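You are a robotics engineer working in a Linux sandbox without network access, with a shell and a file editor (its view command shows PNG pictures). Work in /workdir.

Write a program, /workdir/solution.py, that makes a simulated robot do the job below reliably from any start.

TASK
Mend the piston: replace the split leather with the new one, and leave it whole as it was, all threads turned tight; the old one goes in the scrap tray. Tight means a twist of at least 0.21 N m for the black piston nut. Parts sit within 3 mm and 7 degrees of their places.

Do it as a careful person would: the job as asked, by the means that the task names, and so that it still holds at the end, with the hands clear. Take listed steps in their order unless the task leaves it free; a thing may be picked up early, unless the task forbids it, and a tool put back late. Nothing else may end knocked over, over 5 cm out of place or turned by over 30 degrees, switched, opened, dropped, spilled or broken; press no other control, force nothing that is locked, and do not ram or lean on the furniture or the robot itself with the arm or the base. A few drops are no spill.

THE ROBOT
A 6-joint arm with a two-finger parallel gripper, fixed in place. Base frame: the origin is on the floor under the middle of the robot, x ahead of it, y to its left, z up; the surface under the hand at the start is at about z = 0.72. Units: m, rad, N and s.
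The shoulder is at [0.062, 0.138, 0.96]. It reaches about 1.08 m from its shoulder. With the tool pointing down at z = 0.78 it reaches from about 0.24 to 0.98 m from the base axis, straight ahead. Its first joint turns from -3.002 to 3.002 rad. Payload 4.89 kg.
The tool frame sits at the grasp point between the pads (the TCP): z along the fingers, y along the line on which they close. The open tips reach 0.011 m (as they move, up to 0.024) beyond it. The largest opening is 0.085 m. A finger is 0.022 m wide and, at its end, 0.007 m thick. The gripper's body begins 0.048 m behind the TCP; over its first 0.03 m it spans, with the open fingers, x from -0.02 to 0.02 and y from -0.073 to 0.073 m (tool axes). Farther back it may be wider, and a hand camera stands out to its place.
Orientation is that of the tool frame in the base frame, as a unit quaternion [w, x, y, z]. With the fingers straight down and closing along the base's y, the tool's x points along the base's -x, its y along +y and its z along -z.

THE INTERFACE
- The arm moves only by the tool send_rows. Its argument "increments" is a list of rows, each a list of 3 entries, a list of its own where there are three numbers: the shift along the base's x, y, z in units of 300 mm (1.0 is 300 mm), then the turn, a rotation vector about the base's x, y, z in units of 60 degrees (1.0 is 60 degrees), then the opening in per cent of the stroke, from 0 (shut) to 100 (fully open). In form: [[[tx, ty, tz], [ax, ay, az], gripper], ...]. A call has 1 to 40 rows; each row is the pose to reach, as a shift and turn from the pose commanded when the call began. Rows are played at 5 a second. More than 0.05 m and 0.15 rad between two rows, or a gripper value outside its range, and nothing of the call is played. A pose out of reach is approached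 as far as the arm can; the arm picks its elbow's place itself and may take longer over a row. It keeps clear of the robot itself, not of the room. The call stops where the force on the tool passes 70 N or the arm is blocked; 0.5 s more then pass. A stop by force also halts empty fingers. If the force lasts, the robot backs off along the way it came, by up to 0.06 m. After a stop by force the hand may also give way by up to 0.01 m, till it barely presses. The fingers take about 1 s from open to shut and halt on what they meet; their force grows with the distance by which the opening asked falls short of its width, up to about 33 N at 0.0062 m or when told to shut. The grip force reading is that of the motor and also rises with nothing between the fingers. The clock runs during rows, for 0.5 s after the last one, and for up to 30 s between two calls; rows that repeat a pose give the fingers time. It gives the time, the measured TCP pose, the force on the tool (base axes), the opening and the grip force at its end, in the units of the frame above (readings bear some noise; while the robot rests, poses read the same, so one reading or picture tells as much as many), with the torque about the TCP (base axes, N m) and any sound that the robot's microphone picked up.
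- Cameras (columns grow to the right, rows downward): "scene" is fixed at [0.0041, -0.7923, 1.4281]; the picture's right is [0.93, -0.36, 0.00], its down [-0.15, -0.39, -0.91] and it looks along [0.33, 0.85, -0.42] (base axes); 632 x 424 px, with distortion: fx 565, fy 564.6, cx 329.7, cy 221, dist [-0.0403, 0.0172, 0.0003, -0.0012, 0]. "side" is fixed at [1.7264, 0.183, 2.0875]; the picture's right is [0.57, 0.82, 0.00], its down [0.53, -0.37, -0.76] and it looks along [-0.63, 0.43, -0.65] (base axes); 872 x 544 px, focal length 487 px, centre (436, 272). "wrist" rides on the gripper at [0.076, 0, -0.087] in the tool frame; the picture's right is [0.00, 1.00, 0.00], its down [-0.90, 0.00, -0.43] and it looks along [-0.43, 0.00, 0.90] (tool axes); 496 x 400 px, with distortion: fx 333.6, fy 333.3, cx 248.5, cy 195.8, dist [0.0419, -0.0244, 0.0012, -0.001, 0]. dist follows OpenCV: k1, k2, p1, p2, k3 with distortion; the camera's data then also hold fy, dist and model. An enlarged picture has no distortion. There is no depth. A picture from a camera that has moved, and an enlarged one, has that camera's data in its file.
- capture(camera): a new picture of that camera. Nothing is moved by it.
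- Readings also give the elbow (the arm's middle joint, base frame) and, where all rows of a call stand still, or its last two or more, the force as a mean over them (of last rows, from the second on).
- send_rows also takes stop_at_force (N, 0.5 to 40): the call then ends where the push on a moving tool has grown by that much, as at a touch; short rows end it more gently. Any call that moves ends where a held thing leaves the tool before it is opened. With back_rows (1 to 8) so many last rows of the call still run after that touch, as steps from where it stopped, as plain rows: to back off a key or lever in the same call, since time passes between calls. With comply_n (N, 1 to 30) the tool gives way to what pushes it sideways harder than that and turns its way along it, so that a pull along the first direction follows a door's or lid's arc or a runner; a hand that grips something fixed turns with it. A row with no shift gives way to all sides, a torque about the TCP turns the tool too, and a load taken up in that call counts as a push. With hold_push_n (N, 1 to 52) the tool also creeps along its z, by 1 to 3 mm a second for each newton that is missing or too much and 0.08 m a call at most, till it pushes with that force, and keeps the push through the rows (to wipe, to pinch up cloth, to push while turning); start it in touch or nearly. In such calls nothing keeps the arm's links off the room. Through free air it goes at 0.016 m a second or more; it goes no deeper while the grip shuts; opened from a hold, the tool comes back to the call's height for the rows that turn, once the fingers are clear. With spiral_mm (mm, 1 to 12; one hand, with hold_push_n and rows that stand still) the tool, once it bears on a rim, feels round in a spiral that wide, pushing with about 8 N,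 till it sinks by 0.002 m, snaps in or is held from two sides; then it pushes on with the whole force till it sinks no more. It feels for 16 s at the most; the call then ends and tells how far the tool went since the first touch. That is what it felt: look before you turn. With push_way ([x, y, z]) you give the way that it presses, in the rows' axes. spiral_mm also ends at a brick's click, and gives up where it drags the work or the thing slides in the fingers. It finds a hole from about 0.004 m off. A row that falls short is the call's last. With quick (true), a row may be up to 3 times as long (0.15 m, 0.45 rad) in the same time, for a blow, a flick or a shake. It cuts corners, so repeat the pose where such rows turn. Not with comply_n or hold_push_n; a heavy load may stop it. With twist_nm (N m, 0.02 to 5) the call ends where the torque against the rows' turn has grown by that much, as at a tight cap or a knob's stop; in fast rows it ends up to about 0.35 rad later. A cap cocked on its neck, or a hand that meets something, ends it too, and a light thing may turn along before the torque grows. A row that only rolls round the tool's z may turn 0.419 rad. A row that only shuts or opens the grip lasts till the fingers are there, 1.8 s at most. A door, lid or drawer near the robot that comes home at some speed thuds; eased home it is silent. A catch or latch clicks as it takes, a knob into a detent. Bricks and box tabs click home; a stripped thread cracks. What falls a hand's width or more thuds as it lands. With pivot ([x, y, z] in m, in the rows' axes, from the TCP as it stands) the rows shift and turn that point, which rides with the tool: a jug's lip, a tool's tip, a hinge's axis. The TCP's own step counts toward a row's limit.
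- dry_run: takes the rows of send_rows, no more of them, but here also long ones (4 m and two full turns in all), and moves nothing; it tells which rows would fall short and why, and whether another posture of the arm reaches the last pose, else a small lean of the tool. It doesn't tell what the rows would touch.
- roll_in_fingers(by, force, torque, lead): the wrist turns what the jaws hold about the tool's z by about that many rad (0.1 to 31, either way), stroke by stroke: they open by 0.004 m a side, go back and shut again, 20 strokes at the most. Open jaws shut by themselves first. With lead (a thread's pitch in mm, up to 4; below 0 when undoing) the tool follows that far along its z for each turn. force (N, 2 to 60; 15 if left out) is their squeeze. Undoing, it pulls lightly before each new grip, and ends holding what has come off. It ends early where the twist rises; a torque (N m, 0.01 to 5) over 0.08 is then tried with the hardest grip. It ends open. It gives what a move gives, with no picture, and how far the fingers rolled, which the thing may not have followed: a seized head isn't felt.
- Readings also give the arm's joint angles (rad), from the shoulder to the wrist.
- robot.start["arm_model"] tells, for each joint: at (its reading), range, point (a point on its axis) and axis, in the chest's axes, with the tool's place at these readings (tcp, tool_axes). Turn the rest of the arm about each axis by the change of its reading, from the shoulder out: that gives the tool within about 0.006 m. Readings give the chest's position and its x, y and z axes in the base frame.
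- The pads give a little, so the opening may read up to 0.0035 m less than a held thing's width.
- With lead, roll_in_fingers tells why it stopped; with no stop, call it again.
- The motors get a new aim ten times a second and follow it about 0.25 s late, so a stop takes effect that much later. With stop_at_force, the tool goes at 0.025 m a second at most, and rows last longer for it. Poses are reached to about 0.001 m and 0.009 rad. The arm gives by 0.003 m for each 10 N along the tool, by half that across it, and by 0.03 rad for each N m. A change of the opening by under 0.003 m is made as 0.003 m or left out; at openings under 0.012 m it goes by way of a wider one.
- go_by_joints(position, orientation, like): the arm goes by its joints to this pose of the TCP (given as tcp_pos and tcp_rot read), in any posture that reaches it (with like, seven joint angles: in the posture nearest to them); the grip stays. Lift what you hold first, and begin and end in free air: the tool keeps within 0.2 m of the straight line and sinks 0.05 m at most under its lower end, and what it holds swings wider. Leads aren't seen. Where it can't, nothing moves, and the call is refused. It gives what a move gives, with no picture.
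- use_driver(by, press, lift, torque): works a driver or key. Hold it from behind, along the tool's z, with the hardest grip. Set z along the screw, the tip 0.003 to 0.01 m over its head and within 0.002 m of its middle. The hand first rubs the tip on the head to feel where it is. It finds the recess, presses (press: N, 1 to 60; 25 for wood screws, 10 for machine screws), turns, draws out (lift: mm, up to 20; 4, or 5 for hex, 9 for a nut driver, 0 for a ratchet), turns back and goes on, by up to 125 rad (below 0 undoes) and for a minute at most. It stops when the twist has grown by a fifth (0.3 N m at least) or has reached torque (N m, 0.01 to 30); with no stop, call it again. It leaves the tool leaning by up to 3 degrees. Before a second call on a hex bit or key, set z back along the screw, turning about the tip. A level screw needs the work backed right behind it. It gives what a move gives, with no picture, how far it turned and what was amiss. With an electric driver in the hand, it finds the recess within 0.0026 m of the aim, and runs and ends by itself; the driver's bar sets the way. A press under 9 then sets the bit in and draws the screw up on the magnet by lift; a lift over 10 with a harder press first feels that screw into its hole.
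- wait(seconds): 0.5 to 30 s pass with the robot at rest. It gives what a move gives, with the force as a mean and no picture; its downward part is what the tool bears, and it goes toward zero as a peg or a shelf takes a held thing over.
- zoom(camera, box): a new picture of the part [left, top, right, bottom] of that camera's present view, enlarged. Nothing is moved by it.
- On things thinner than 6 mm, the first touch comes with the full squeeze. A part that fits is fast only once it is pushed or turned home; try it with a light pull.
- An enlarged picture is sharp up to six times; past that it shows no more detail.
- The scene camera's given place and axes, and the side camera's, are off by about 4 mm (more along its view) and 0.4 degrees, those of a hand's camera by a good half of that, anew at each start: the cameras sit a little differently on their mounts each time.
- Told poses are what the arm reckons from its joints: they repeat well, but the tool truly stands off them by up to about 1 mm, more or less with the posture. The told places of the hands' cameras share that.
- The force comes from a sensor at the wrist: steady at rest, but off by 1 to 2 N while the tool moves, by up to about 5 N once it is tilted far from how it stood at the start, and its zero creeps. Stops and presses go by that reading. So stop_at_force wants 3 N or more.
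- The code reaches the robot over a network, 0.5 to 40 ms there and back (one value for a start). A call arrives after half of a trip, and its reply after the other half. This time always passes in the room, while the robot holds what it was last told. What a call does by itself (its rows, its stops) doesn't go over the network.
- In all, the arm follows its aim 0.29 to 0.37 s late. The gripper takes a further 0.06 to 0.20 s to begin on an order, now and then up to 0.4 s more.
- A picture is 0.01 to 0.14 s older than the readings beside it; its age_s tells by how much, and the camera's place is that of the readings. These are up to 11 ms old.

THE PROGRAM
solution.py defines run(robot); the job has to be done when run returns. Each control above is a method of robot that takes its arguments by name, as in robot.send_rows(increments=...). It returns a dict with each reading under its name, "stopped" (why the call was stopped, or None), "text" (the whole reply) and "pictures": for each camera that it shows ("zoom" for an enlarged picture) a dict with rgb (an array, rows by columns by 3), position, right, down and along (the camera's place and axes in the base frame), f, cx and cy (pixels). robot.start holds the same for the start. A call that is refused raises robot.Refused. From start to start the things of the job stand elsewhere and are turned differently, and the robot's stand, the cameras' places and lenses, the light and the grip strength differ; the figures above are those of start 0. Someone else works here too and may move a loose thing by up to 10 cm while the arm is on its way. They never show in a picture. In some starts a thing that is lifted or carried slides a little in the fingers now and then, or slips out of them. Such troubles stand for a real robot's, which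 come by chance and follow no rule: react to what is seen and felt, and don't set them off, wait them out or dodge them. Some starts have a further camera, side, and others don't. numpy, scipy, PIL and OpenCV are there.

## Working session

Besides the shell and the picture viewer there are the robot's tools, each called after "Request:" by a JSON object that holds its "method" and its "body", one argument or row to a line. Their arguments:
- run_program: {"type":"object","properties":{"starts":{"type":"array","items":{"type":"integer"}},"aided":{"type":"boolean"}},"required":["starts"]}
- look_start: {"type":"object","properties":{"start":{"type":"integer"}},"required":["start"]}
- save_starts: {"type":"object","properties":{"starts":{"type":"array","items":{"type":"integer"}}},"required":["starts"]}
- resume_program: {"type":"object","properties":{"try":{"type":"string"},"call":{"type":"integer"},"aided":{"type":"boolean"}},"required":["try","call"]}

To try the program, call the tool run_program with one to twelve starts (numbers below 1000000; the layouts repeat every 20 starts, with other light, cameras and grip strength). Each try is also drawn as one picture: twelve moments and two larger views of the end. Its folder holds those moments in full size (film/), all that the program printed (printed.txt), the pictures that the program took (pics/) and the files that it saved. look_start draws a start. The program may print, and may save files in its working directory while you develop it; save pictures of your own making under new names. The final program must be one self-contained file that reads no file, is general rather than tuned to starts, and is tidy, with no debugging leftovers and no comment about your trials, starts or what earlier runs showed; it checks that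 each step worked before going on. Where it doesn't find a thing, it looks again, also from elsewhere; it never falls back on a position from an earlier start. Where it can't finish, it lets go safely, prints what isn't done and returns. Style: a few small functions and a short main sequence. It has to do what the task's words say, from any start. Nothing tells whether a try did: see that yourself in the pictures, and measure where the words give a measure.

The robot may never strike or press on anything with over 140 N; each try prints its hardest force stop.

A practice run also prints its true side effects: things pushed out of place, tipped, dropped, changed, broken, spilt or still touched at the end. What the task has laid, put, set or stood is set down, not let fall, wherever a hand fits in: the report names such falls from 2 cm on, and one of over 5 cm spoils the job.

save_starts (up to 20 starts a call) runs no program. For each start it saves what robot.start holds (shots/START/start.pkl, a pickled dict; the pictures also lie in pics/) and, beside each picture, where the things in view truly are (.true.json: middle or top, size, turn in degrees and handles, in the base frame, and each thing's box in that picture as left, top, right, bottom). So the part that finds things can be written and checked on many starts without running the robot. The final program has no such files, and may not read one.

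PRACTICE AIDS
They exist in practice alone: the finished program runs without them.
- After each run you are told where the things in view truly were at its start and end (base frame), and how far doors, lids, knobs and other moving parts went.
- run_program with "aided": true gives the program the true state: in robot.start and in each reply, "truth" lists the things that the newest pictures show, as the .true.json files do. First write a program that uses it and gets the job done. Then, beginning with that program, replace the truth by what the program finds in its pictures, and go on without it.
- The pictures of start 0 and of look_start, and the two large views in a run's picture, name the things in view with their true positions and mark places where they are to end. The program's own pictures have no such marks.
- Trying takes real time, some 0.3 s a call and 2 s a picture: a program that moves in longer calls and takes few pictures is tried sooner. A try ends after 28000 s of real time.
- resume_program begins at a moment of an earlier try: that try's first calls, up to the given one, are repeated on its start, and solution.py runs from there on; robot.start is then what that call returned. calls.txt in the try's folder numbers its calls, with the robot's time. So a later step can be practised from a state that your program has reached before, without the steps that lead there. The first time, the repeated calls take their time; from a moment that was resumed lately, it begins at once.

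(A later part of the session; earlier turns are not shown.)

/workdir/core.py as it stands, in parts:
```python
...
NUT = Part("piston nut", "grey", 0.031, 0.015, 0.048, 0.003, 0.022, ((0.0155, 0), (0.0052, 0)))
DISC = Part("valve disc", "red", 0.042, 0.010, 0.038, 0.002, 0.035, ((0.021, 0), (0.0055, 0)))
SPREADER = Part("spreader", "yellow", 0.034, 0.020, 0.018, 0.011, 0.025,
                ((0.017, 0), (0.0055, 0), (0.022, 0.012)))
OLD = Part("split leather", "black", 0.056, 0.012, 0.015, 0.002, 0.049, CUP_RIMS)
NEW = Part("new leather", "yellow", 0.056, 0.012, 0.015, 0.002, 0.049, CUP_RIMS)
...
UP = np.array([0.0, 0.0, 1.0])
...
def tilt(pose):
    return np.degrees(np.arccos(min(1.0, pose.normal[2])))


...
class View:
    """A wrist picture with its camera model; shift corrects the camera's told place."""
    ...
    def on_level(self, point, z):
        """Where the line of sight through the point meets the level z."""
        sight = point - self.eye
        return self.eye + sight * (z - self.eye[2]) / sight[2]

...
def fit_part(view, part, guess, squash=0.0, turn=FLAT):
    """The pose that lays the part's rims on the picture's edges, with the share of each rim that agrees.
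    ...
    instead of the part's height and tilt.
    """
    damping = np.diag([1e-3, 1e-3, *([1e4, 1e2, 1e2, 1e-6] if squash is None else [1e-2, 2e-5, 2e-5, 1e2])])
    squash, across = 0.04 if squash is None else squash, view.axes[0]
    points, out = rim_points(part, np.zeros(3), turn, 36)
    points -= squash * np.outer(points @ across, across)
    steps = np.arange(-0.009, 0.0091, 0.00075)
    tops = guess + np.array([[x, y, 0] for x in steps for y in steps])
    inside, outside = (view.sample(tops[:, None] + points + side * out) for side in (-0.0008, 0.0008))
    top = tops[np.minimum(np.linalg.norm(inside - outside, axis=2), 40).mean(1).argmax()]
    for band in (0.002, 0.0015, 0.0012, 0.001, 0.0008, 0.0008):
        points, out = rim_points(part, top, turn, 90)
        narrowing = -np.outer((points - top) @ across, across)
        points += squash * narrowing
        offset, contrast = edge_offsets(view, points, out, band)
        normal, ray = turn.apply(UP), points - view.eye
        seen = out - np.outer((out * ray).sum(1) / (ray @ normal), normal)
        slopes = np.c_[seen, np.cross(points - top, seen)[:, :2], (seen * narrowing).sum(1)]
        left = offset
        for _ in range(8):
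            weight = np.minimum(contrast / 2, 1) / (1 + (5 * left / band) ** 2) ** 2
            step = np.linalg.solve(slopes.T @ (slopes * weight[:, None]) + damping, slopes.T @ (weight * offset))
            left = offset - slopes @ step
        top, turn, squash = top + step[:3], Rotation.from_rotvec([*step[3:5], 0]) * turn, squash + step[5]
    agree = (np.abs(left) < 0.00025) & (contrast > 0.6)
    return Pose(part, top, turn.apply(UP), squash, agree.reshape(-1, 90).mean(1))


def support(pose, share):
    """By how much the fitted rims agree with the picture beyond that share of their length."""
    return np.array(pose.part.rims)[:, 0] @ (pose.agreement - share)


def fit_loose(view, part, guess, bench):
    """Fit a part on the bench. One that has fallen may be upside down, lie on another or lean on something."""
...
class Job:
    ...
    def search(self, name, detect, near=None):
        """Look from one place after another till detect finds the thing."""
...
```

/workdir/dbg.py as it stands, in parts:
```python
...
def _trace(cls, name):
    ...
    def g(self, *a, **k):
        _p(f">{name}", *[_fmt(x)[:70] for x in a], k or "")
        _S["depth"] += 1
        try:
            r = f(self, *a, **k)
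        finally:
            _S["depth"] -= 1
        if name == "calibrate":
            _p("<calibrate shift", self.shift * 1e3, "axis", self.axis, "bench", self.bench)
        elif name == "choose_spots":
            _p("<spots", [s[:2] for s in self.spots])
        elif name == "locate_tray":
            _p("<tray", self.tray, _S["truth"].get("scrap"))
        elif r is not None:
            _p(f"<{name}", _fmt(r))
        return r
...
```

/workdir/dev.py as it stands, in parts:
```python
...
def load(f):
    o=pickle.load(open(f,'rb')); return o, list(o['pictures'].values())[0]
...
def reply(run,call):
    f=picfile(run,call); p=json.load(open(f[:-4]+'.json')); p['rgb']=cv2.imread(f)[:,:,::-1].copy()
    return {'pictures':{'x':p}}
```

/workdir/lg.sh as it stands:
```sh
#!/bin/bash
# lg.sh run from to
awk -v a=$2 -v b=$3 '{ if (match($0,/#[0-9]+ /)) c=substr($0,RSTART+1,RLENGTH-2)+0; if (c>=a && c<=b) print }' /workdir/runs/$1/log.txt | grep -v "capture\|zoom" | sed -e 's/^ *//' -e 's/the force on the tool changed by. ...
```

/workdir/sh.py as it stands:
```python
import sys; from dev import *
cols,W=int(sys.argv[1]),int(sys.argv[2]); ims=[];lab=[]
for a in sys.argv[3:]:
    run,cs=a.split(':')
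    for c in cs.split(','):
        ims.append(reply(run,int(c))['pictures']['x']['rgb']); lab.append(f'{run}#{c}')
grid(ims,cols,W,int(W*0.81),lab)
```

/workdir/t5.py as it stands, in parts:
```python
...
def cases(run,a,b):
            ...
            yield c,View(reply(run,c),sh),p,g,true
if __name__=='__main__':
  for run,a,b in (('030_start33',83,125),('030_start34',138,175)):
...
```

```bash
cd /workdir && python dig.py 032 12 | cut -c1-200;  ./lg.sh 032_start16 72 116 190 | grep -v "^#" | head -30; ./lg.sh 032_start13 116 150 190 | grep -v "^#" | head -24
```

```text
== 032_start10 holds nsvp OK | END t 874.9 calls 371 cpu 7.7
    #92 set_down spreader: : the held thing left the tool (lean test)
    #97 locate spreader d=[ 3.  8. -2.] agree=0.34 sq=-0.000 err(mm)=[ 14.9 -47.   -1.7] truetilt=180 [0.3 0.4 0.3]
    #179 <slip_on False bring new leather mount seate
    #190 locate new leather d=[10. -5. -0.] agree=0.99 sq=-0.000 err(mm)=[ 0.6 -0.2 -0.3] truetilt=0 [1. 1. 1.]
    #203 slip_on new leather 0.015:  the held thing left the tool (lean test)
    #203 <slip_on False bring new leather mount seate
    #219 <slip_on False bring new leather mount seate
    #298 HOLD valve disc 0.046617 d=[-0.4  0.  -3. ] n=[-2.5  0.2] agree=0.83 sq=0.047 err(mm)=[-0.  -0.7  0.3] truetilt=3 [0.8 1. ]
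    #322 slip_on piston nut 0.05699999: send_rows7  t=638 p=[0.6552, 0.3695, 0.8157] yaw=0.00  op=0.0216 gf=0.1 stopped in row 5: the held thing left the tool; the commanded pose is now the measured o
    #323 <slip_on False bring piston nut mount <lambd
    #328 locate piston nut d=[  7.   0. -10.] agree=0.35 sq=0.000 err(mm)=[77.5 -1.6 38.5] truetilt=0 [0.3 0.6]
== 032_start11 holds nsvp OK | END t 937.2 calls 392 cpu 7.0
    #56 set_down piston nut: : the held thing left the tool (lean test)
    #63 locate piston nut d=[-7.  3. -2.] agree=0.28 sq=0.000 err(mm)=[  3.2 -30.4  -1.4] truetilt=180 [0.3 0.3]
    #134 set_down spreader:  the held thing left the tool (lean test)
    #139 locate spreader d=[-7. -2. -3.] agree=0.23 sq=-0.000 err(mm)=[ -7.5  -2.1 -33.7] truetilt=0 [0.2 0.3 0.3]
    #152 set_down spreader(flipped): send_rows6  t=417 p=[0.5339, 0.1524, 0.7844] yaw=-0.70  op=0.0253 gf=0.0 stopped in row 6: the held thing left the tool; the commanded pose is now the measured one
    #243 line_up new leather: send_rows4  t=583 p=[0.8532, 0.0764, 0.7435] yaw=-0.00  op=0.052 gf=10.1 mean force: [0.26, -0.93, 1.07] / stopped in row 4: the held thing left the tool; the commanded p
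    #244 <slip_on False bring new leather mount seate
    #263 line_up new leather: send_rows4  t=610 p=[0.6635, 0.2357, 0.7412] yaw=0.52  op=0.0527 gf=10.8 mean force: [0.12, -0.96, 1.74] / stopped in row 4: the held thing left the tool; the commanded p
    #264 <pick False bring new leather mount seate
    #279 line_up new leather: send_rows4  t=630 p=[0.6641, 0.2359, 0.7414] yaw=-0.52  op=0.052 gf=8.1 mean force: [0.04, -0.94, 0.98] / stopped in row 4: the held thing left the tool; the commanded po
== 032_start12 holds nsvp OK | END t 748.4 calls 294 cpu 7.5
    #75 set_down valve disc: : the held thing left the tool (lean test)
    #80 locate valve disc d=[ 0.  5. -3.] agree=0.33 sq=0.000 err(mm)=[-17.4   9.4 -16.3] truetilt=51 [0.3 0.4]
    #107 locate valve disc d=[ -3. -10.   0.] agree=1.00 sq=0.000 err(mm)=[-0.5 -0.3  0.2] truetilt=0 [1. 1.]
    #165 slip_on new leather 0.015:  the held thing left the tool (lean test)
    #165 <slip_on False bring new leather mount seate
    #170 locate new leather d=[-8. -9. -3.] agree=0.39 sq=0.000 err(mm)=[-12.1 -29.1  -3.2] truetilt=0 [0.4 0.4 0.4]
== 032_start13 holds  Not finished: the split leather is nowhere to be seen. | END t 431.0 calls 194 cpu 37.7
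    #117 set_down split leather:  the held thing left the tool (lean test)
    #124 locate split leather d=[8. 4. 0.] agree=0.37 sq=0.000 err(mm)=[  0.4  -4.5 -13.8] truetilt=37 [0.4 0.3 0.2]
== 032_start14 holds nssvp OK | END t 854.5 calls 367 cpu 10.2
    #56 set_down piston nut: : the held thing left the tool (lean test)
    #63 locate piston nut d=[ 2. -7.  0.] agree=0.36 sq=0.000 err(mm)=[-23.2 -51.7   0.7] truetilt=180 [0.3 0.4]
    #116 set_down valve disc:  the held thing left the tool (lean test)
    #121 locate valve disc d=[-1.  3.  4.] agree=0.31 sq=-0.000 err(mm)=[ 4.7 -0.8 -9.6] truetilt=52 [0.3 0.4]
    #157 locate valve disc d=[-5. -9. -0.] agree=1.00 sq=0.000 err(mm)=[ 0.1  0.1 -0.1] truetilt=0 [1. 1.]
    #209 line_up new leather d=[1. 0. 2.] agree=0.17 sq=-0.000 err(mm)=[-49.2 -28.8   2.3] truetilt=0 [0.1 0.2 0.2]
    #209 <pick False bring new leather mount seate
    #216 locate new leather d=[ 3.  9. -1.] agree=0.18 sq=0.000 err(mm)=[-47.  -20.5  -0.8] truetilt=0 [0.2 0.2 0.2]
    #228 <slip_on False bring new leather mount seate
    #281 HOLD spreader 0.00811521 d=[ 0.  -0.1 -0.1] n=[ 0.  -0.1] agree=0.65 sq=0.008 err(mm)=[-0.5  0.2  0.2] truetilt=0 [0.8 1.  0.5]
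    #287 <slide_down False bring spreader mount seated
    #291 HOLD spreader 0.00811521 d=[0.1 0.1 0.4] n=[0.1 0.1] agree=0.65 sq=0.008 err(mm)=[ 0.2  0.3 -0.1] truetilt=0 [0.8 1.  0.5]
== 032_start15 holds nsvp OK | END t 869.6 calls 358 cpu 6.5
    #92 set_down spreader: : the held thing left the tool (lean test)
    #97 locate spreader d=[ 4. -8.  5.] agree=0.83 sq=-0.000 err(mm)=[ 1.   0.4 -0.3] truetilt=21 [1.  1.  0.7]
    #107 set_down spreader:  the held thing left the tool (lean test)
    #148 locate spreader d=[ 0. -9. -4.] agree=0.22 sq=0.000 err(mm)=[-13.4  20.8  -3.9] truetilt=180 [0.3 0.3 0.2]
    #229 <slip_on False bring new leather mount seate
== 032_start16 holds  Not finished: the valve disc is nowhere to be seen. | END t 324.6 calls 114 cpu 4.8
    #77 set_down valve disc: : the held thing left the tool (lean test)
    #82 locate valve disc d=[-3.  8.  3.] agree=0.42 sq=-0.000 err(mm)=[  1.4   3.1 -12.3] truetilt=55 [0.4 0.5]
== 032_start7 holds nsvp OK | END t 717.0 calls 265 cpu 5.9
    #115 scrap split leather:  the held thing left the tool (lean test)
    #185 HOLD spreader 0.00364624 d=[-0.1 -0.1 -0.4] n=[ 0.  -0.3] agree=0.66 sq=0.004 err(mm)=[ 0.  -0.3  0.1] truetilt=0 [0.8 1.  0.5]
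== 032_start8 holds nsvp OK | END t 712.8 calls 268 cpu 6.8
    #136 <pick False bring new leather mount seate
    #143 locate new leather d=[-7. 10. -4.] agree=0.27 sq=0.000 err(mm)=[83.9 41.7 -4.4] truetilt=0 [0.3 0.3 0.2]
== 032_start9 holds nsvp OK | END t 775.1 calls 302 cpu 6.1
    #56 set_down piston nut: : the held thing left the tool (lean test)
    #63 locate piston nut d=[-1.  0. -5.] agree=0.26 sq=0.000 err(mm)=[  0.5   0.2 -34.9] truetilt=0 [0.3 0.3]
    #155 scrap split leather:  the held thing left the tool (lean test)
    #225 HOLD spreader 0.00566646 d=[ 0.2 -0.3 -5.9] n=[0.1 0.2] agree=0.74 sq=0.006 err(mm)=[-0.2 -0.3  0. ] truetilt=0 [0.8 1.  0.6]
    #260 locate valve disc d=[ 1.  0. -1.] agree=0.57 sq=0.000 err(mm)=[ 1.6  0.3 -0.7] truetilt=0 [0.6 0.5]
<pick True
>park valve disc 
>set_down valve disc [0.5938 0.1407 0.72  ] 
DROP: the held thing left the tool (lean test)
>let_go valve disc 
<set_down True
>locate valve disc 
fit valve disc guess=[ 0.5699 -0.0974  0.73  ] top=[ 0.567  -0.0889  0.7327] n=[6.5 0.4] agree=0.42 sq=-0.000 err(mm)=[  1.4   3.1 -12.3] truetilt=55 [0.4 0.5]
fit valve disc guess=[ 0.5695 -0.0928  0.73  ] top=[ 0.5687 -0.0884  0.7268] n=[ 4.5 -1.7] agree=0.37 sq=0.000 err(mm)=[  3.3   3.8 -18.1] truetilt=55 [0.4 0.4]
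>search valve disc <lambda> [ 0.5699 -0.0974] 
fit valve disc guess=[ 0.5677 -0.0912  0.73  ] top=[ 0.5689 -0.0899  0.7313] n=[1.4 5.2] agree=0.37 sq=-0.000 err(mm)=[  3.7   1.6 -13.7] truetilt=55 [0.4 0.4]
fit valve disc guess=[ 0.5703 -0.0912  0.73  ] top=[ 0.5689 -0.0905  0.7269] n=[-1.5 -2.2] agree=0.39 sq=0.000 err(mm)=[  4.1   1.7 -18.1] truetilt=55 [0.4 0.3]
fit valve disc guess=[ 0.5679 -0.0925  0.73  ] top=[ 0.5678 -0.0907  0.73  ] n=[-4.3 -2.8] agree=0.37 sq=0.000 err(mm)=[  3.2   1.5 -15. ] truetilt=55 [0.4 0.4]
fit valve disc guess=[ 0.5657 -0.0861  0.73  ] top=[ 0.5676 -0.0817  0.7331] n=[2.3 5.1] agree=0.33 sq=-0.000 err(mm)=[  2.4   9.8 -11.9] truetilt=55 [0.3 0.4]
>withdraw 
DROP: the held thing left the tool (lean test)
>let_go split leather 
<set_down True
>locate split leather 
fit split leather guess=[ 0.6167 -0.0528  0.7321] top=[ 0.6251 -0.0493  0.7322] n=[-2.7  2.3] agree=0.37 sq=0.000 err(mm)=[  0.4  -4.5 -13.8] truetilt=37 [0.4 0.3 0.2]
fit split leather guess=[ 0.6298 -0.0461  0.7321] top=[ 0.6309 -0.0474  0.7305] n=[-0.1  3.6] agree=0.31 sq=0.000 err(mm)=[  5.9  -2.8 -15.5] truetilt=37 [0.3 0.3 0.3]
fit split leather guess=[ 0.7938 -0.2161  0.7321] top=[ 0.8064 -0.2115  0.7288] n=[0.9 2.9] agree=0.20 sq=0.000 err(mm)=[ 181.3 -166.8  -17.2] truetilt=37 [0.2 0.2 0.2]
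fit split leather guess=[0.7938 0.1079 0.7321] top=[0.8074 0.1024 0.728 ] n=[-1.1 -0.8] agree=0.30 sq=0.000 err(mm)=[182.6 147.5 -18. ] truetilt=37 [0.3 0.2 0.3]
>search split leather <lambda> [ 0.6167 -0.0528] 
fit split leather guess=[ 0.628  -0.0439  0.7321] top=[ 0.6334 -0.0458  0.7234] n=[-5.6  6.1] agree=0.32 sq=0.000 err(mm)=[  9.   -1.5 -22.5] truetilt=37 [0.3 0.3 0.5]
fit split leather guess=[0.782  0.1401 0.7321] top=[0.7792 0.1431 0.7308] n=[-1.6  2.9] agree=0.25 sq=0.000 err(mm)=[154.4 187.8 -15.2] truetilt=37 [0.2 0.3 0.4]
fit split leather guess=[ 0.784  -0.2419  0.7321] top=[ 0.7801 -0.2525  0.7272] n=[-3.2 -0.6] agree=0.26 sq=0.000 err(mm)=[ 155.4 -207.5  -18.8] truetilt=37 [0.2 0.3 0.3]
fit split leather guess=[ 0.6282 -0.0455  0.7321] top=[ 0.6288 -0.0476  0.7326] n=[-4.4  6.1] agree=0.37 sq=0.000 err(mm)=[  4.2  -3.3 -13.4] truetilt=37 [0.3 0.4 0.4]
fit split leather guess=[ 0.7922 -0.1955  0.7321] top=[ 0.7929 -0.199   0.7287] n=[1.4 2.5] agree=0.24 sq=0.000 err(mm)=[ 167.8 -154.3  -17.3] truetilt=37 [0.2 0.2 0.3]
fit split leather guess=[0.7942 0.1945 0.7321] top=[0.7946 0.1975 0.7279] n=[-2.3  0.5] agree=0.24 sq=0.000 err(mm)=[169.8 242.4 -18. ] truetilt=37 [0.2 0.2 0.3]
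fit split leather guess=[ 0.8482 -0.1375  0.7321] top=[ 0.8535 -0.133   0.7357] n=[ 0.2 -2.2] agree=0.27 sq=-0.000 err(mm)=[228.5 -87.8 -10.3] truetilt=37 [0.3 0.3 0.3]
fit split leather guess=[ 0.6331 -0.0493  0.7321] top=[ 0.6314 -0.0523  0.7316] n=[1.  3.2] agree=0.31 sq=0.000 err(mm)=[  6.2  -7.6 -14.4] truetilt=37 [0.3 0.3 0.4]
fit split leather guess=[ 0.4171 -0.2593  0.7321] top=[ 0.4203 -0.2473  0.7368] n=[ 0.9 -1.2] agree=0.34 sq=-0.000 err(mm)=[-204.8 -202.2   -9.2] truetilt=37 [0.3 0.4 0.4]
fit split leather guess=[0.6451 0.1927 0.7321] top=[0.6442 0.1974 0.7284] n=[-2.4  2.4] agree=0.25 sq=0.000 err(mm)=[ 19.4 242.1 -17.6] truetilt=37 [0.2 0.3 0.3]
fit split leather guess=[ 0.6411 -0.1953  0.7321] top=[ 0.6416 -0.1993  0.7284] n=[-0.2  0.8] agree=0.23 sq=0.000 err(mm)=[  16.6 -154.4  -17.6] truetilt=37 [0.2 0.3 0.2]
fit split leather guess=[ 0.6317 -0.0442  0.7321] top=[ 0.6238 -0.049   0.7316] n=[-1.4 -4.4] agree=0.43 sq=0.000 err(mm)=[ -1.1  -3.5 -14.4] truetilt=37 [0.5 0.4 0.6]
fit split leather guess=[0.9417 0.1118 0.7321] top=[0.9476 0.1135 0.7326] n=[-1.   0.2] agree=0.27 sq=-0.000 err(mm)=[322.7 158.5 -13.4] truetilt=37 [0.3 0.3 0.3]
fit split leather guess=[ 0.8837 -0.2522  0.7321] top=[ 0.8895 -0.2473  0.7349] n=[3.4 1.4] agree=0.30 sq=-0.000 err(mm)=[ 264.2 -202.4  -11.1] truetilt=37 [0.3 0.3 0.3]
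fit split leather guess=[ 0.8637 -0.1362  0.7321] top=[ 0.8698 -0.1361  0.727 ] n=[0.6 3. ] agree=0.30 sq=0.000 err(mm)=[244.7 -91.4 -19. ] truetilt=37 [0.2 0.3 0.4]
```

```bash
cd /workdir && ./lg.sh 032_start11 232 305 230 | cut -c1-230 | grep -v "^>\|^<spots"; echo; ./lg.sh 032_start9 255 268 200
```

```text
#233 r17  t=573 p=[0.8574, 0.0792, 0.83] yaw=0.00 lean=[-0.002  0.   ] F=[-0.3, -0.5, 0.9] Mz=0.01 op=0.0853 gf=0.1 
fit new leather guess=[0.8574 0.0791 0.732 ] top=[0.8594 0.0768 0.7318] n=[ 0.3 -0.1] agree=1.00 sq=-0.000 err(mm)=[-0.6  0.8 -0.2] truetilt=0 [1. 1. 1.]
<locate Pose(new leather [0.8593 0.0768 0.7322] tilt 0.0)
#236 r3  t=574 p=[0.8573, 0.0792, 0.88] yaw=0.00 lean=[-0.002  0.   ] F=[-0.2, -0.9, 0.1] Mz=-0.03 op=0.0853 gf=0.0 
#237 r4  t=576 p=[0.8589, 0.0774, 0.8804] yaw=-0.00 lean=[0.343 0.002] F=[0.2, -1.0, 0.1] Mz=0.04 op=0.0853 gf=0.1 
#238 r4  t=577 p=[0.8592, 0.0763, 0.8002] yaw=-0.01 lean=[0.343 0.002] F=[-0.1, -1.3, -0.9] Mz=0.06 op=0.0853 gf=0.1 
fit new leather guess=[0.8593 0.0768 0.7322] top=[0.8595 0.0766 0.7321] n=[ 0.4 -0.2] agree=1.00 sq=-0.000 err(mm)=[-0.6  0.6  0.1] truetilt=0 [1. 1. 1.]
<line_up Pose(new leather [0.8594 0.0766 0.7322] tilt 0.0)
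#241 r2  t=578 p=[0.8525, 0.0766, 0.7625] yaw=-0.00 lean=[0.343 0.002] F=[-0.1, -0.7, 0.1] Mz=0.04 op=0.068 gf=0.0 
#242 r8 f5 t=580 p=[0.8527, 0.0765, 0.7435] yaw=-0.00 lean=[0.343 0.002] F=[0.1, -0.9, 0.1] Mz=0.07 op=0.068 gf=0.0 
#243 r4  t=583 p=[0.8532, 0.0764, 0.7435] yaw=-0.00 lean=[0.343 0.   ] F=[-0.4, -1.0, 0.4] Mz=0.06 op=0.052 gf=10.1  / st 4: the held thing left the tool
#244 wait0 {'seconds': 0.5} t=584 p=[0.8532, 0.0764, 0.7437] yaw=-0.00 lean=[0.343 0.   ] F=[0.0, -1.0, -0.6] Mz=0.04 op=0.0508 gf=7.9 
<pick True
<slip_on False
#245 r6  t=586 p=[0.8531, 0.0766, 0.7757] yaw=-0.00 lean=[0.343 0.   ] F=[-0.6, -0.4, -1.5] Mz=0.01 op=0.0508 gf=8.3 
#246 r12  t=589 p=[0.6571, 0.2355, 0.7753] yaw=0.01 lean=[0.343 0.   ] F=[0.4, -1.3, -0.1] Mz=0.05 op=0.0508 gf=8.5 
#247 r15 f4 t=592 p=[0.6571, 0.2357, 0.7441] yaw=0.01 lean=[0.343 0.   ] F=[-0.1, -0.5, 0.0] Mz=0.02 op=0.0508 gf=8.5 st 13: FORCE
#248 wait0 {'seconds': 0.5} t=593 p=[0.657, 0.2357, 0.7441] yaw=0.01 lean=[0.343 0.   ] F=[-0.1, -0.7, -0.2] Mz=0.05 op=0.0508 gf=8.5 
#249 r4  t=595 p=[0.657, 0.2357, 0.7441] yaw=0.01 lean=[0.343 0.   ] F=[0.1, -0.5, -0.4] Mz=0.03 op=0.0688 gf=0.0 
#250 r6  t=597 p=[0.6566, 0.2357, 0.8302] yaw=0.01 lean=[0.343 0.   ] F=[0.0, -0.5, -0.5] Mz=0.0 op=0.0688 gf=0.0 
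<set_down True
#251 r3  t=598 p=[0.6563, 0.2355, 0.8802] yaw=0.01 lean=[0.343 0.   ] F=[-0.1, -0.9, -0.5] Mz=0.02 op=0.0688 gf=0.0 
#252 r4  t=599 p=[0.6568, 0.2356, 0.8795] yaw=0.00 lean=[-0.002  0.002] F=[0.4, -1.1, 0.0] Mz=0.01 op=0.0688 gf=0.0 
#253 r3  t=600 p=[0.6566, 0.2357, 0.8304] yaw=0.00 lean=[0. 0.] F=[-0.1, -0.7, 0.8] Mz=0.0 op=0.0853 gf=0.0 
fit new leather guess=[0.6571 0.2355 0.7322] top=[0.6635 0.2358 0.7318] n=[ 0.3 -0.1] agree=1.00 sq=-0.000 err(mm)=[-0.5  0.8 -0.2] truetilt=0 [1. 1. 1.]
<locate Pose(new leather [0.6633 0.2358 0.7322] tilt 0.0)
#256 r3  t=602 p=[0.6564, 0.2358, 0.88] yaw=0.00 lean=[0.002 0.   ] F=[0.4, -0.7, 0.3] Mz=-0.02 op=0.0853 gf=0.1 
#257 r5  t=604 p=[0.6635, 0.2352, 0.8798] yaw=0.52 lean=[0. 0.] F=[-0.6, -1.3, 0.1] Mz=0.01 op=0.0853 gf=0.0 
#258 r4  t=605 p=[0.6635, 0.2355, 0.8002] yaw=0.52 lean=[0. 0.] F=[0.3, -1.1, 1.7] Mz=0.0 op=0.0853 gf=0.1 
fit new leather guess=[0.6633 0.2358 0.7322] top=[0.6636 0.2355 0.7321] n=[ 0.4 -0.1] agree=0.99 sq=-0.000 err(mm)=[-0.5  0.5  0.1] truetilt=0 [1. 1. 1.]
<line_up Pose(new leather [0.6635 0.2355 0.7322] tilt 0.0)
#261 r2  t=606 p=[0.6633, 0.2355, 0.7609] yaw=0.52 lean=[0. 0.] F=[0.9, -1.0, 0.4] Mz=-0.02 op=0.0685 gf=0.1 
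#262 r8 f5 t=608 p=[0.6636, 0.2357, 0.7414] yaw=0.52 lean=[0. 0.] F=[0.1, -0.6, 0.9] Mz=0.0 op=0.0685 gf=0.1 
#263 r4  t=610 p=[0.6635, 0.2357, 0.7412] yaw=0.52 lean=[0. 0.] F=[0.4, -1.1, 0.7] Mz=0.01 op=0.0527 gf=10.8  / st 4: the held thing left the tool
#264 wait0 {'seconds': 0.5} t=612 p=[0.6635, 0.2357, 0.7415] yaw=0.52 lean=[-0.001  0.002] F=[0.5, -1.0, 0.1] Mz=0.01 op=0.0505 gf=0.0 
<pick False
#265 r4  t=613 p=[0.6634, 0.2357, 0.7411] yaw=0.52 lean=[-0.001  0.002] F=[0.0, -1.1, 0.2] Mz=0.0 op=0.0685 gf=0.1 
#266 r6  t=615 p=[0.6633, 0.2359, 0.8297] yaw=0.52 lean=[-0.001  0.002] F=[1.4, -0.6, 0.3] Mz=-0.04 op=0.0685 gf=0.0 
#267 r3  t=616 p=[0.6631, 0.2358, 0.8804] yaw=0.52 lean=[-0.001  0.002] F=[0.2, -0.8, 0.2] Mz=-0.02 op=0.0685 gf=0.1 
#268 r5  t=618 p=[0.6631, 0.2359, 0.8804] yaw=-0.00 lean=[-0.002  0.002] F=[0.3, -0.9, -0.5] Mz=-0.02 op=0.0685 gf=0.1 
#269 r3  t=620 p=[0.6631, 0.2359, 0.8303] yaw=-0.00 lean=[-0.002  0.002] F=[-0.1, -1.2, 0.4] Mz=-0.02 op=0.0853 gf=0.0 
fit new leather guess=[0.6633 0.2358 0.7322] top=[0.6635 0.2362 0.7321] n=[ 0.3 -0.2] agree=1.00 sq=-0.000 err(mm)=[-0.5  0.2  0.1] truetilt=0 [1. 1. 1.]
<locate Pose(new leather [0.6635 0.2362 0.7322] tilt 0.0)
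#272 r3  t=621 p=[0.663, 0.2359, 0.8801] yaw=-0.00 lean=[-0.002  0.002] F=[0.3, -1.3, -0.2] Mz=-0.03 op=0.0853 gf=0.1 
#273 r5  t=623 p=[0.6632, 0.2359, 0.88] yaw=-0.52 lean=[-0.002  0.001] F=[-0.1, -1.2, 0.0] Mz=-0.04 op=0.0853 gf=0.1 
#274 r4  t=624 p=[0.6636, 0.2362, 0.8001] yaw=-0.52 lean=[-0.002  0.001] F=[-0.7, -0.9, -0.4] Mz=0.0 op=0.0853 gf=0.0 
fit new leather guess=[0.6635 0.2362 0.7322] top=[0.664  0.2362 0.7324] n=[ 0.2 -0.2] agree=0.99 sq=-0.000 err(mm)=[-0.   0.3  0.4] truetilt=0 [1. 1. 1.]
<line_up Pose(new leather [0.6641 0.2362 0.7322] tilt 0.0)
#277 r2  t=625 p=[0.6643, 0.2366, 0.7609] yaw=-0.52 lean=[ 0.001 -0.002] F=[0.4, -0.6, 0.5] Mz=0.01 op=0.0685 gf=0.1 
#278 r8 f5 t=628 p=[0.6644, 0.2363, 0.742] yaw=-0.52 lean=[ 0.001 -0.002] F=[-0.3, -1.3, -0.2] Mz=0.0 op=0.0685 gf=0.1 
#279 r4  t=630 p=[0.6641, 0.2359, 0.7414] yaw=-0.52 lean=[ 0.001 -0.002] F=[0.4, -0.2, 0.9] Mz=0.0 op=0.052 gf=8.1  / st 4: the held thing left the tool
#280 wait0 {'seconds': 0.5} t=631 p=[0.6641, 0.2359, 0.7416] yaw=-0.52 lean=[ 0.001 -0.002] F=[0.0, -0.6, 0.5] Mz=-0.01 op=0.0508 gf=8.2 
<pick True
fit new leather guess=[0.6641 0.2359 0.7322] top=[0.6638 0.2359 0.7322] n=[ 0. -0.] agree=0.85 sq=0.063 err(mm)=[-0.2 -0.1  0.2] truetilt=0 [0.8 0.9 1. ]
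#283 r6  t=633 p=[0.664, 0.2358, 0.7737] yaw=-0.52 lean=[ 0.001 -0.002] F=[0.5, -0.8, -0.5] Mz=-0.03 op=0.0508 gf=8.7 
#284 r8  t=635 p=[0.7796, 0.3205, 0.8107] yaw=-0.00 lean=[-0.002  0.002] F=[0.3, -0.3, 0.1] Mz=-0.01 op=0.0508 gf=8.6 
fit new leather guess=[0.7796 0.3205 0.8013] top=[0.7793 0.3203 0.8012] n=[ 0.8 -0.4] agree=0.88 sq=0.063 err(mm)=[0.2 0.4 0.2] truetilt=0 [0.8 1.  0.9]
<sits_well True
#287 r3  t=636 p=[0.7809, 0.3201, 0.8058] yaw=-0.00 lean=[-0.002  0.002] F=[0.6, -0.5, -0.3] Mz=0.0 op=0.0508 gf=8.5 
#288 r7  t=638 p=[0.7808, 0.3202, 0.8009] yaw=-0.00 lean=[-0.002  0.002] F=[0.2, -0.8, 0.9] Mz=0.0 op=0.0508 gf=8.7 
<probe True
#289 r17 f4 t=642 p=[0.7806, 0.3201, 0.7569] yaw=-0.00 lean=[-0.002  0.002] F=[-0.1, -1.2, 0.8] Mz=0.0 op=0.0508 gf=8.6 st 17: FORCE
#290 wait0 {'seconds': 0.5} t=644 p=[0.7807, 0.32, 0.7569] yaw=-0.00 lean=[-0.002  0.002] F=[0.1, -1.4, 0.5] Mz=-0.01 op=0.0508 gf=8.8 
<slide_down True
<slip_on True
#291 r4  t=645 p=[0.7807, 0.32, 0.7569] yaw=-0.00 lean=[-0.002  0.002] F=[0.0, -1.4, 0.4] Mz=-0.01 op=0.0685 gf=0.1 
#292 r5  t=647 p=[0.7805, 0.3197, 0.83] yaw=-0.00 lean=[-0.002  0.002] F=[0.8, -0.9, -0.5] Mz=-0.03 op=0.0685 gf=0.1 
#293 r2  t=648 p=[0.7804, 0.3202, 0.8002] yaw=-0.00 lean=[-0.002  0.002] F=[0.4, -1.2, 0.3] Mz=-0.02 op=0.0853 gf=0.2 
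fit new leather guess=[0.7801 0.3202 0.7472] top=[0.7805 0.3201 0.747 ] n=[ 0.4 -0.2] agree=0.91 sq=0.000 err(mm)=[-0.5  0.1 -0. ] truetilt=0 [1.  0.9 0.6]
<locate Pose(new leather [0.7805 0.3201 0.747 ] tilt 0.4)
#296 r10  t=650 p=[0.63, 0.3203, 0.97] yaw=-0.00 lean=[-0.002  0.002] F=[0.4, -0.8, -0.3] Mz=-0.01 op=0.0853 gf=0.1 
#298 r7  t=653 p=[0.5968, 0.3904, 0.8296] yaw=0.01 lean=[-0.004 -0.   ] F=[0.2, -0.9, 0.8] Mz=-0.01 op=0.0853 gf=0.1 
fit spreader guess=[0.5966 0.3901 0.7402] top=[0.5966 0.3903 0.7401] n=[ 0.3 -0.2] agree=0.88 sq=-0.000 err(mm)=[-0.5  0.4  0.1] truetilt=0 [0.9 1.  0.8]
<locate Pose(spreader [0.5966 0.3903 0.7402] tilt 0.0)
#301 r2  t=654 p=[0.5961, 0.3905, 0.8003] yaw=0.00 lean=[-0.004 -0.   ] F=[0.1, -0.8, 0.5] Mz=0.0 op=0.0853 gf=0.0 
fit spreader guess=[0.5966 0.3903 0.7402] top=[0.5966 0.3902 0.7403] n=[ 0.2 -0.1] agree=0.85 sq=-0.000 err(mm)=[-0.5  0.2  0.3] truetilt=0 [0.9 1.  0.8]
<line_up Pose(spreader [0.5966 0.3902 0.7402] tilt 0.0)
#304 r2  t=655 p=[0.5967, 0.3903, 0.7818] yaw=0.01 lean=[ 0.008 -0.002] F=[0.1, -0.8, 0.1] Mz=0.01 op=0.0465 gf=0.1 
#305 r11 f5 t=658 p=[0.5969, 0.3903, 0.7538] yaw=0.01 lean=[ 0.006 -0.002] F=[0.4, -1.0, 0.5] Mz=0.0 op=0.0465 gf=0.1 

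#255 wait0 {'seconds': 0.5} t=538 p=[0.8288, 0.3206, 0.7829] yaw=0.00 lean=[-0.002  0.   ] F=[-0.2, -1.3, 0.3] Mz=0.01 op=0.0417 gf=31.0 
<slide_down True
<slip_on True
>let_go valve disc 
#256 r4  t=540 p=[0.8288, 0.3206, 0.7829] yaw=0.00 lean=[-0.002  0.   ] F=[0.2, -1.1, 0.3] Mz=0.02 op=0.0543 gf=0.1 
#257 r4  t=542 p=[0.829, 0.3204, 0.8299] yaw=0.00 lean=[-0.002  0.   ] F=[0.5, -0.8, -0.7] Mz=0.0 op=0.0543 gf=0.1 
>locate valve disc 
#258 r2  t=542 p=[0.8301, 0.3204, 0.8006] yaw=0.00 lean=[-0.002  0.   ] F=[0.0, -1.2, -0.3] Mz=-0.01 op=0.0852 gf=0.1 
fit valve disc guess=[0.8299 0.32   0.7684] top=[0.8308 0.3203 0.7672] n=[ 2.8 -0.2] agree=0.57 sq=0.000 err(mm)=[ 1.6  0.3 -0.7] truetilt=0 [0.6 0.5]
fit valve disc guess=[0.8299 0.32   0.7684] top=[0.8293 0.3203 0.7682] n=[ 0.3 -0.1] agree=0.83 sq=0.000 err(mm)=[0.3 0.3 0.2] truetilt=0 [0.9 0.5]
<locate Pose(valve disc [0.8293 0.3203 0.7682] tilt 0.3)
>choose_spots 
#262 r10  t=545 p=[0.6795, 0.3199, 0.9707] yaw=0.00 lean=[0. 0.] F=[0.7, -1.1, -0.1] Mz=0.0 op=0.0852 gf=0.1 
<spots [array([0.7108, 0.3204]), array([0.6548, 0.3624]), array([0.7128, 0.2504]), array([0.7208, 0.3904])]
>bring piston nut mount <lambda> 
>locate piston nut 
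#264 r7  t=547 p=[0.6296, 0.2748, 0.8303] yaw=0.00 lean=[-0.002  0.   ] F=[0.3, -1.0, -0.2] Mz=0.0 op=0.0852 gf=0.2 
fit piston nut guess=[0.6291 0.2748 0.7354] top=[0.6276 0.2748 0.7381] n=[ 2.1 -0.3] agree=0.86 sq=-0.000 err(mm)=[-1.7 -0.2  3.6] truetilt=0 [0.8 1. ]
<locate Pose(piston nut [0.6287 0.2748 0.7354] tilt 0.0)
>pick piston nut Pose(piston nut [0.6287 0.2748 0.7354] tilt 0.0) 
>line_up piston nut Pose(piston nut [0.6287 0.2748 0.7354] tilt 0.0) 
#267 r2  t=548 p=[0.6285, 0.2745, 0.8003] yaw=0.00 lean=[-0.002  0.   ] F=[0.3, -1.0, -0.1] Mz=0.01 op=0.0852 gf=0.0 
```

```bash
cd /workdir && cat > g1.py <<'E'
import glob,re,collections,sys
for d in sorted(glob.glob('runs/01[5-8]_*')+glob.glob('runs/03*')):
    try: L=open(d+'/log.txt').read().split('\n')
    except: continue
    out=[];part=None
    for i,l in enumerate(L):
        s=l.strip()
        if s.startswith('>pick'): part=s[6:].split(' Pose')[0]
        if s.startswith('<pick') and 'leather' in part:
            for j in range(i-1,i-4,-1):
                m=re.search(r'op=(\S+) gf=(\S+)',L[j])
                if m: out.append(f"{part[0]}:{float(m.group(1))*1e3:.1f}/{m.group(2)}{'*' if 'wait' in L[j] else ''}"); break
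    print(d[5:],' '.join(out))
E
python g1.py
```

```text
016_start10 
017_start10 
018_start20 s:52.0/12.9 n:51.2/6.7
018_start21 s:52.4/11.5 n:51.9/10.8
018_start22 s:52.0/13.8 s:51.2/10.1 n:52.0/13.2 n:51.7/10.4
018_start23 s:52.5/10.9 n:51.9/9.1 n:51.9/8.7
018_start24 s:52.5/11.6 n:52.0/10.0
018_start25 s:52.4/12.9 n:51.5/8.7
018_start26 s:52.5/10.2 n:52.2/8.9
018_start27 s:52.1/12.9 n:51.2/8.9
018_start28 s:52.4/10.9 n:51.2/7.7
018_start29 s:52.5/11.2 n:51.5/7.3
018_start30 s:52.8/10.4 n:51.9/9.0 n:51.6/7.9
018_start31 s:52.5/12.0 n:51.2/7.7 n:51.2/7.8
030_start32 s:52.4/10.8 n:52.8/11.1
030_start33 
030_start34 s:52.1/13.9 s:52.1/11.0
030_start35 s:52.5/10.6 n:51.5/9.1 n:51.5/7.7 n:52.5/9.8
030_start36 s:52.8/10.2 s:52.4/10.3 n:52.4/8.9
030_start37 s:56.0/33.6 s:55.5/25.8
030_start38 s:52.3/11.3 s:52.3/11.7 n:51.6/7.9 n:51.6/8.3 n:51.6/8.0
030_start39 s:52.4/12.6 s:52.4/12.1 n:51.7/11.2
031_start0 s:52.4/12.5 n:51.6/8.2
031_start1 s:52.5/11.4 n:52.1/9.2
031_start2 s:52.0/11.5 n:52.0/11.3 n:52.0/11.9
031_start3 
031_start4 s:52.4/12.4 n:52.1/10.5
031_start5 s:52.5/12.7 n:52.1/10.6
031_start6 s:52.8/9.5 n:52.1/8.2
031_start7 s:52.4/11.1
032_start10 s:52.0/14.3 n:51.2/8.4 n:52.0/12.0 n:52.0/13.4 n:52.0/14.4
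032_start11 s:52.0/13.9 n:50.8/7.9* n:50.5/0.0* n:50.8/8.2*
032_start12 s:52.4/11.3 n:51.7/8.7 n:52.9/11.0
032_start13 s:52.2/14.0
032_start14 s:52.9/10.6 n:52.4/9.6 n:51.5/6.5
032_start15 s:52.5/11.4 n:51.9/8.9 n:51.6/9.8
032_start16 
032_start7 s:52.4/10.8 s:51.7/9.4 n:51.7/8.7
032_start8 s:52.0/12.8 n:49.2/0.0 n:51.2/9.4
032_start9 s:51.9/13.5 s:50.7/10.5 n:51.3/12.1
```

```bash
cd /workdir && cat runs/018_*/log.txt runs/03*/log.txt | grep " fit" | python -c "
import sys,re,numpy as np,collections
D=collections.defaultdict(list)
for l in sys.stdin:
    if 'err' not in l: continue
    e=np.array([float(x) for x in l.split('err(mm)=[')[1].split(']')[0].split()])
    g=np.array([float(x) for x in l.split('guess=[')[1].split(']')[0].split()]); t=np.array([float(x) for x in l.split('top=[')[1].split(']')[0].split()])
    ge=e-(t-g)*1e3
    if np.abs(ge).max()<4 and 'truetilt=0' in l:
        sq=abs(float(re.search(r'sq=(\S+)',l).group(1)))>0.0004
        D[l.strip()[4:].split(' guess')[0],'hand' if sq else 'seat' if g[2]>0.7445 else 'bench'].append(float(re.search(r'agree=([\d.]+)',l).group(1)))
for k,v in sorted(D.items()): print(k,len(v),np.sort(v)[:8],np.median(v))
"; python sh.py 2 600 032_start9:260,261
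```

```text
('new leather', 'bench') 108 [0.65 0.69 0.95 0.97 0.98 0.98 0.98 0.98] 1.0
('new leather', 'hand') 62 [0.85 0.85 0.87 0.87 0.88 0.88 0.88 0.88] 0.91
('new leather', 'seat') 31 [0.88 0.88 0.89 0.89 0.89 0.9  0.9  0.9 ] 0.9
('piston nut', 'bench') 108 [0.74 0.78 0.78 0.78 0.79 0.79 0.79 0.79] 0.84
('piston nut', 'hand') 55 [0.73 0.78 0.78 0.78 0.79 0.8  0.8  0.8 ] 0.84
('piston nut', 'seat') 246 [0.76 0.77 0.77 0.77 0.77 0.77 0.78 0.78] 0.82
('split leather', 'bench') 41 [0.87 0.88 0.89 0.9  0.91 0.91 0.91 0.92] 0.93
('split leather', 'seat') 38 [0.82 0.84 0.85 0.85 0.85 0.86 0.86 0.86] 0.87
('spreader', 'bench') 105 [0.74 0.84 0.84 0.84 0.84 0.84 0.84 0.85] 0.87
('spreader', 'hand') 54 [0.64 0.65 0.65 0.66 0.66 0.66 0.69 0.69] 0.73
('spreader', 'seat') 74 [0.75 0.76 0.76 0.76 0.76 0.76 0.76 0.76] 0.79
('valve disc', 'bench') 95 [0.98 0.98 0.98 0.98 0.99 0.99 0.99 0.99] 1.0
('valve disc', 'hand') 57 [0.82 0.82 0.82 0.82 0.82 0.82 0.82 0.82] 0.9
('valve disc', 'seat') 72 [0.57 0.76 0.76 0.76 0.77 0.77 0.77 0.77] 0.8
```

View /tmp/m.png

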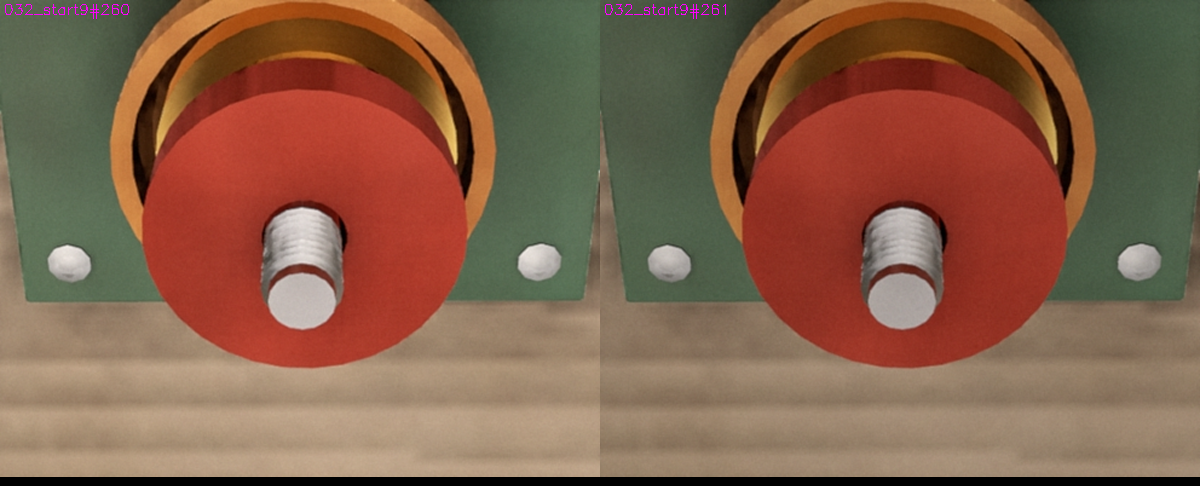

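```bash
cd /workdir && cat > t9.py <<'E'
from t5 import *
import inspect
src=inspect.getsource(core.fit_part).replace("    for band in","    print('coarse',((top-guess)*1e3).round(2))\n    for band in").replace("    agree = (","        print(band,((top-guess)*1e3).round(2),np.degrees(turn.as_rotvec()).round(1))\n    agree = (")
exec(src,core.__dict__)
for c,v,p,g,true in cases('032_start9',260,261):
    o=core.fit_part(v,p,g); print(o.agreement)
E
python t9.py
```

```text
coarse [-0.75  0.75  0.  ]
0.002 [-0.62  0.36 -0.08] [-0.1  0.4  0. ]
0.0015 [-0.61  0.33 -0.1 ] [0.1 0.4 0. ]
0.0012 [-0.58  0.33 -0.16] [0.1 0.3 0. ]
0.001 [-0.57  0.32 -0.17] [0.1 0.3 0. ]
0.0008 [-0.56  0.31 -0.2 ] [0.1 0.3 0. ]
0.0008 [-0.56  0.31 -0.2 ] [0.1 0.3 0. ]
[0.9222 0.4667]
coarse [-0.75  0.75  0.  ]
0.002 [-0.62  0.35 -0.08] [-0.1  0.4  0. ]
0.0015 [-0.61  0.33 -0.11] [0.  0.4 0. ]
0.0012 [-0.59  0.33 -0.13] [0.1 0.3 0. ]
0.001 [-0.59  0.32 -0.13] [0.1 0.3 0. ]
0.0008 [-0.59  0.31 -0.16] [0.1 0.3 0. ]
0.0008 [-0.59  0.31 -0.15] [0.1 0.3 0. ]
[0.9222 0.4778]
```

```bash
cd /workdir && cat > mkset.py <<'E'
import core,re,sys,glob,pickle,numpy as np
from dev import *
from core import *
out=[]
for d in sorted(glob.glob('runs/03[0-2]_*')):
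    run=d[5:]; c=0; L=open(d+'/log.txt').read().split('\n')
    sh=[l for l in L if '<calibrate' in l][0]; bench=float(sh.split('bench')[1]); sh=np.array([float(x) for x in sh.split('shift [')[1].split(']')[0].split()])/1e3
    seen=set()
    for l in L:
        m=re.search(r'#(\d+) ',l)
        if m: c=int(m.group(1))
        s=l.strip()
        if s.startswith(('fit','flipfit')) and c>42 and 'err' in s and c not in seen:
            V=lambda k:np.array([float(x) for x in s.split(k+'=[')[1].split(']')[0].split()])
            g,t,n,e=V('guess'),V('top'),V(' n'),V('err(mm)')/1e3; name=s.split(' ',1)[1].split(' guess')[0]
            p=[p for p in (NUT,DISC,SPREADER,OLD,NEW) if p.name==name][0]
            nn=np.radians(n); nn=np.r_[nn,np.sqrt(max(0,1-nn@nn))]
            true=t-p.height/2*nn-e; tt=float(re.search(r'truetilt=(\S+)',s).group(1)); sq=float(re.search(r'sq=(\S+)',s).group(1))
            v=View(reply(run,c),sh)
            ray=true-v.eye; gp=v.on_level(g,true[2])
            if np.linalg.norm(gp-true)<0.016:
                seen.add(c)
                out.append(dict(run=run,c=c,part=p.name,g=g,true=true,tt=tt,sq=sq,bench=bench,sh=sh,agree=float(re.search(r'agree=([\d.]+)',s).group(1))))
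pickle.dump(out,open('set.pkl','wb')); print(len(out))
import collections
print(collections.Counter((o['part'],int(o['tt'])) for o in out if 5<o['tt']<175))
E
python mkset.py
```

```text
786
Counter({('valve disc', 38): 21, ('split leather', 37): 18, ('split leather', 35): 13, ('spreader', 111): 7, ('valve disc', 52): 7, ('valve disc', 55): 6, ('valve disc', 51): 3, ('new leather', 16): 2, ('valve disc', 41): 1, ('valve disc', 36): 1, ('piston nut', 156): 1, ('spreader', 21): 1, ('spreader', 20): 1, ('split leather', 19): 1, ('split leather', 16): 1})
```

```bash
cd /workdir && cat > t10.py <<'E'
import core,sys,pickle,time,inspect,numpy as np
from dev import *
from core import *
from multiprocessing import Pool
S=pickle.load(open('set.pkl','rb')); P={p.name:p for p in (NUT,DISC,SPREADER,OLD,NEW)}
base=inspect.getsource(core.fit_part)
def variant(cap,d): exec(base.replace("axis=2), 40)",f"axis=2), {cap})").replace("(-0.0008, 0.0008)",f"(-{d}, {d})"),core.__dict__)
def flat(o):
    rng=np.random.default_rng(o['c']); v=View(reply(o['run'],o['c']),o['sh']); p=P[o['part']]; r=[]
    for k in range(4):
        g=o['g']+np.r_[rng.uniform(-.001,.001,2),0]
        f=core.fit_part(v,p,g,o['sq']); r.append(np.average(f.agreement,weights=np.array(p.rims)[:,0])<max(0.6,o['agree']-0.12))
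    return r
def lean(o):
    v=View(reply(o['run'],o['c']),o['sh']); p=P[o['part']]
    f=core.fit_loose(v,p,o['g'],o['bench']); return support(f,0.78)>0 and abs(tilt(f)-o['tt'])<4
F=[o for o in S if o['tt']<2 and o['agree']>0.55 and np.linalg.norm(o['g']-P[o['part']].height/2*UP-o['true'])<0.005]
Ln=[o for o in S if 30<o['tt']<60]
if __name__=='__main__':
  print(len(F),len(Ln))
  for cap,d in ((40,.0008),(15,.0008),(15,.0005),(8,.0005),(25,.0005)):
    variant(cap,d); t0=time.time()
    with Pool(2) as pool:
        r=np.array(pool.map(flat,F)); l=np.array(pool.map(lean,Ln))
    print(cap,d,'flat fails',r.sum(),'/',r.size,[(o['run'],o['c'],o['part'][:5]) for o,x in zip(F,r) if x.any()][:6],'lean ok',l.sum(),'/',len(l),'%.0fs'%(time.time()-t0),flush=True)
E
OMP_NUM_THREADS=1 timeout 570 python t10.py
```

```text
611 70
40 0.0008 flat fails 0 / 2444 [] lean ok 30 / 70 47s
15 0.0008 flat fails 4 / 2444 [('030_start37', 131, 'split'), ('030_start37', 136, 'split')] lean ok 31 / 70 49s
15 0.0005 flat fails 0 / 2444 [] lean ok 32 / 70 49s
8 0.0005 flat fails 2 / 2444 [('030_start37', 131, 'split'), ('030_start37', 136, 'split')] lean ok 32 / 70 51s
25 0.0005 flat fails 0 / 2444 [] lean ok 32 / 70 49s
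```

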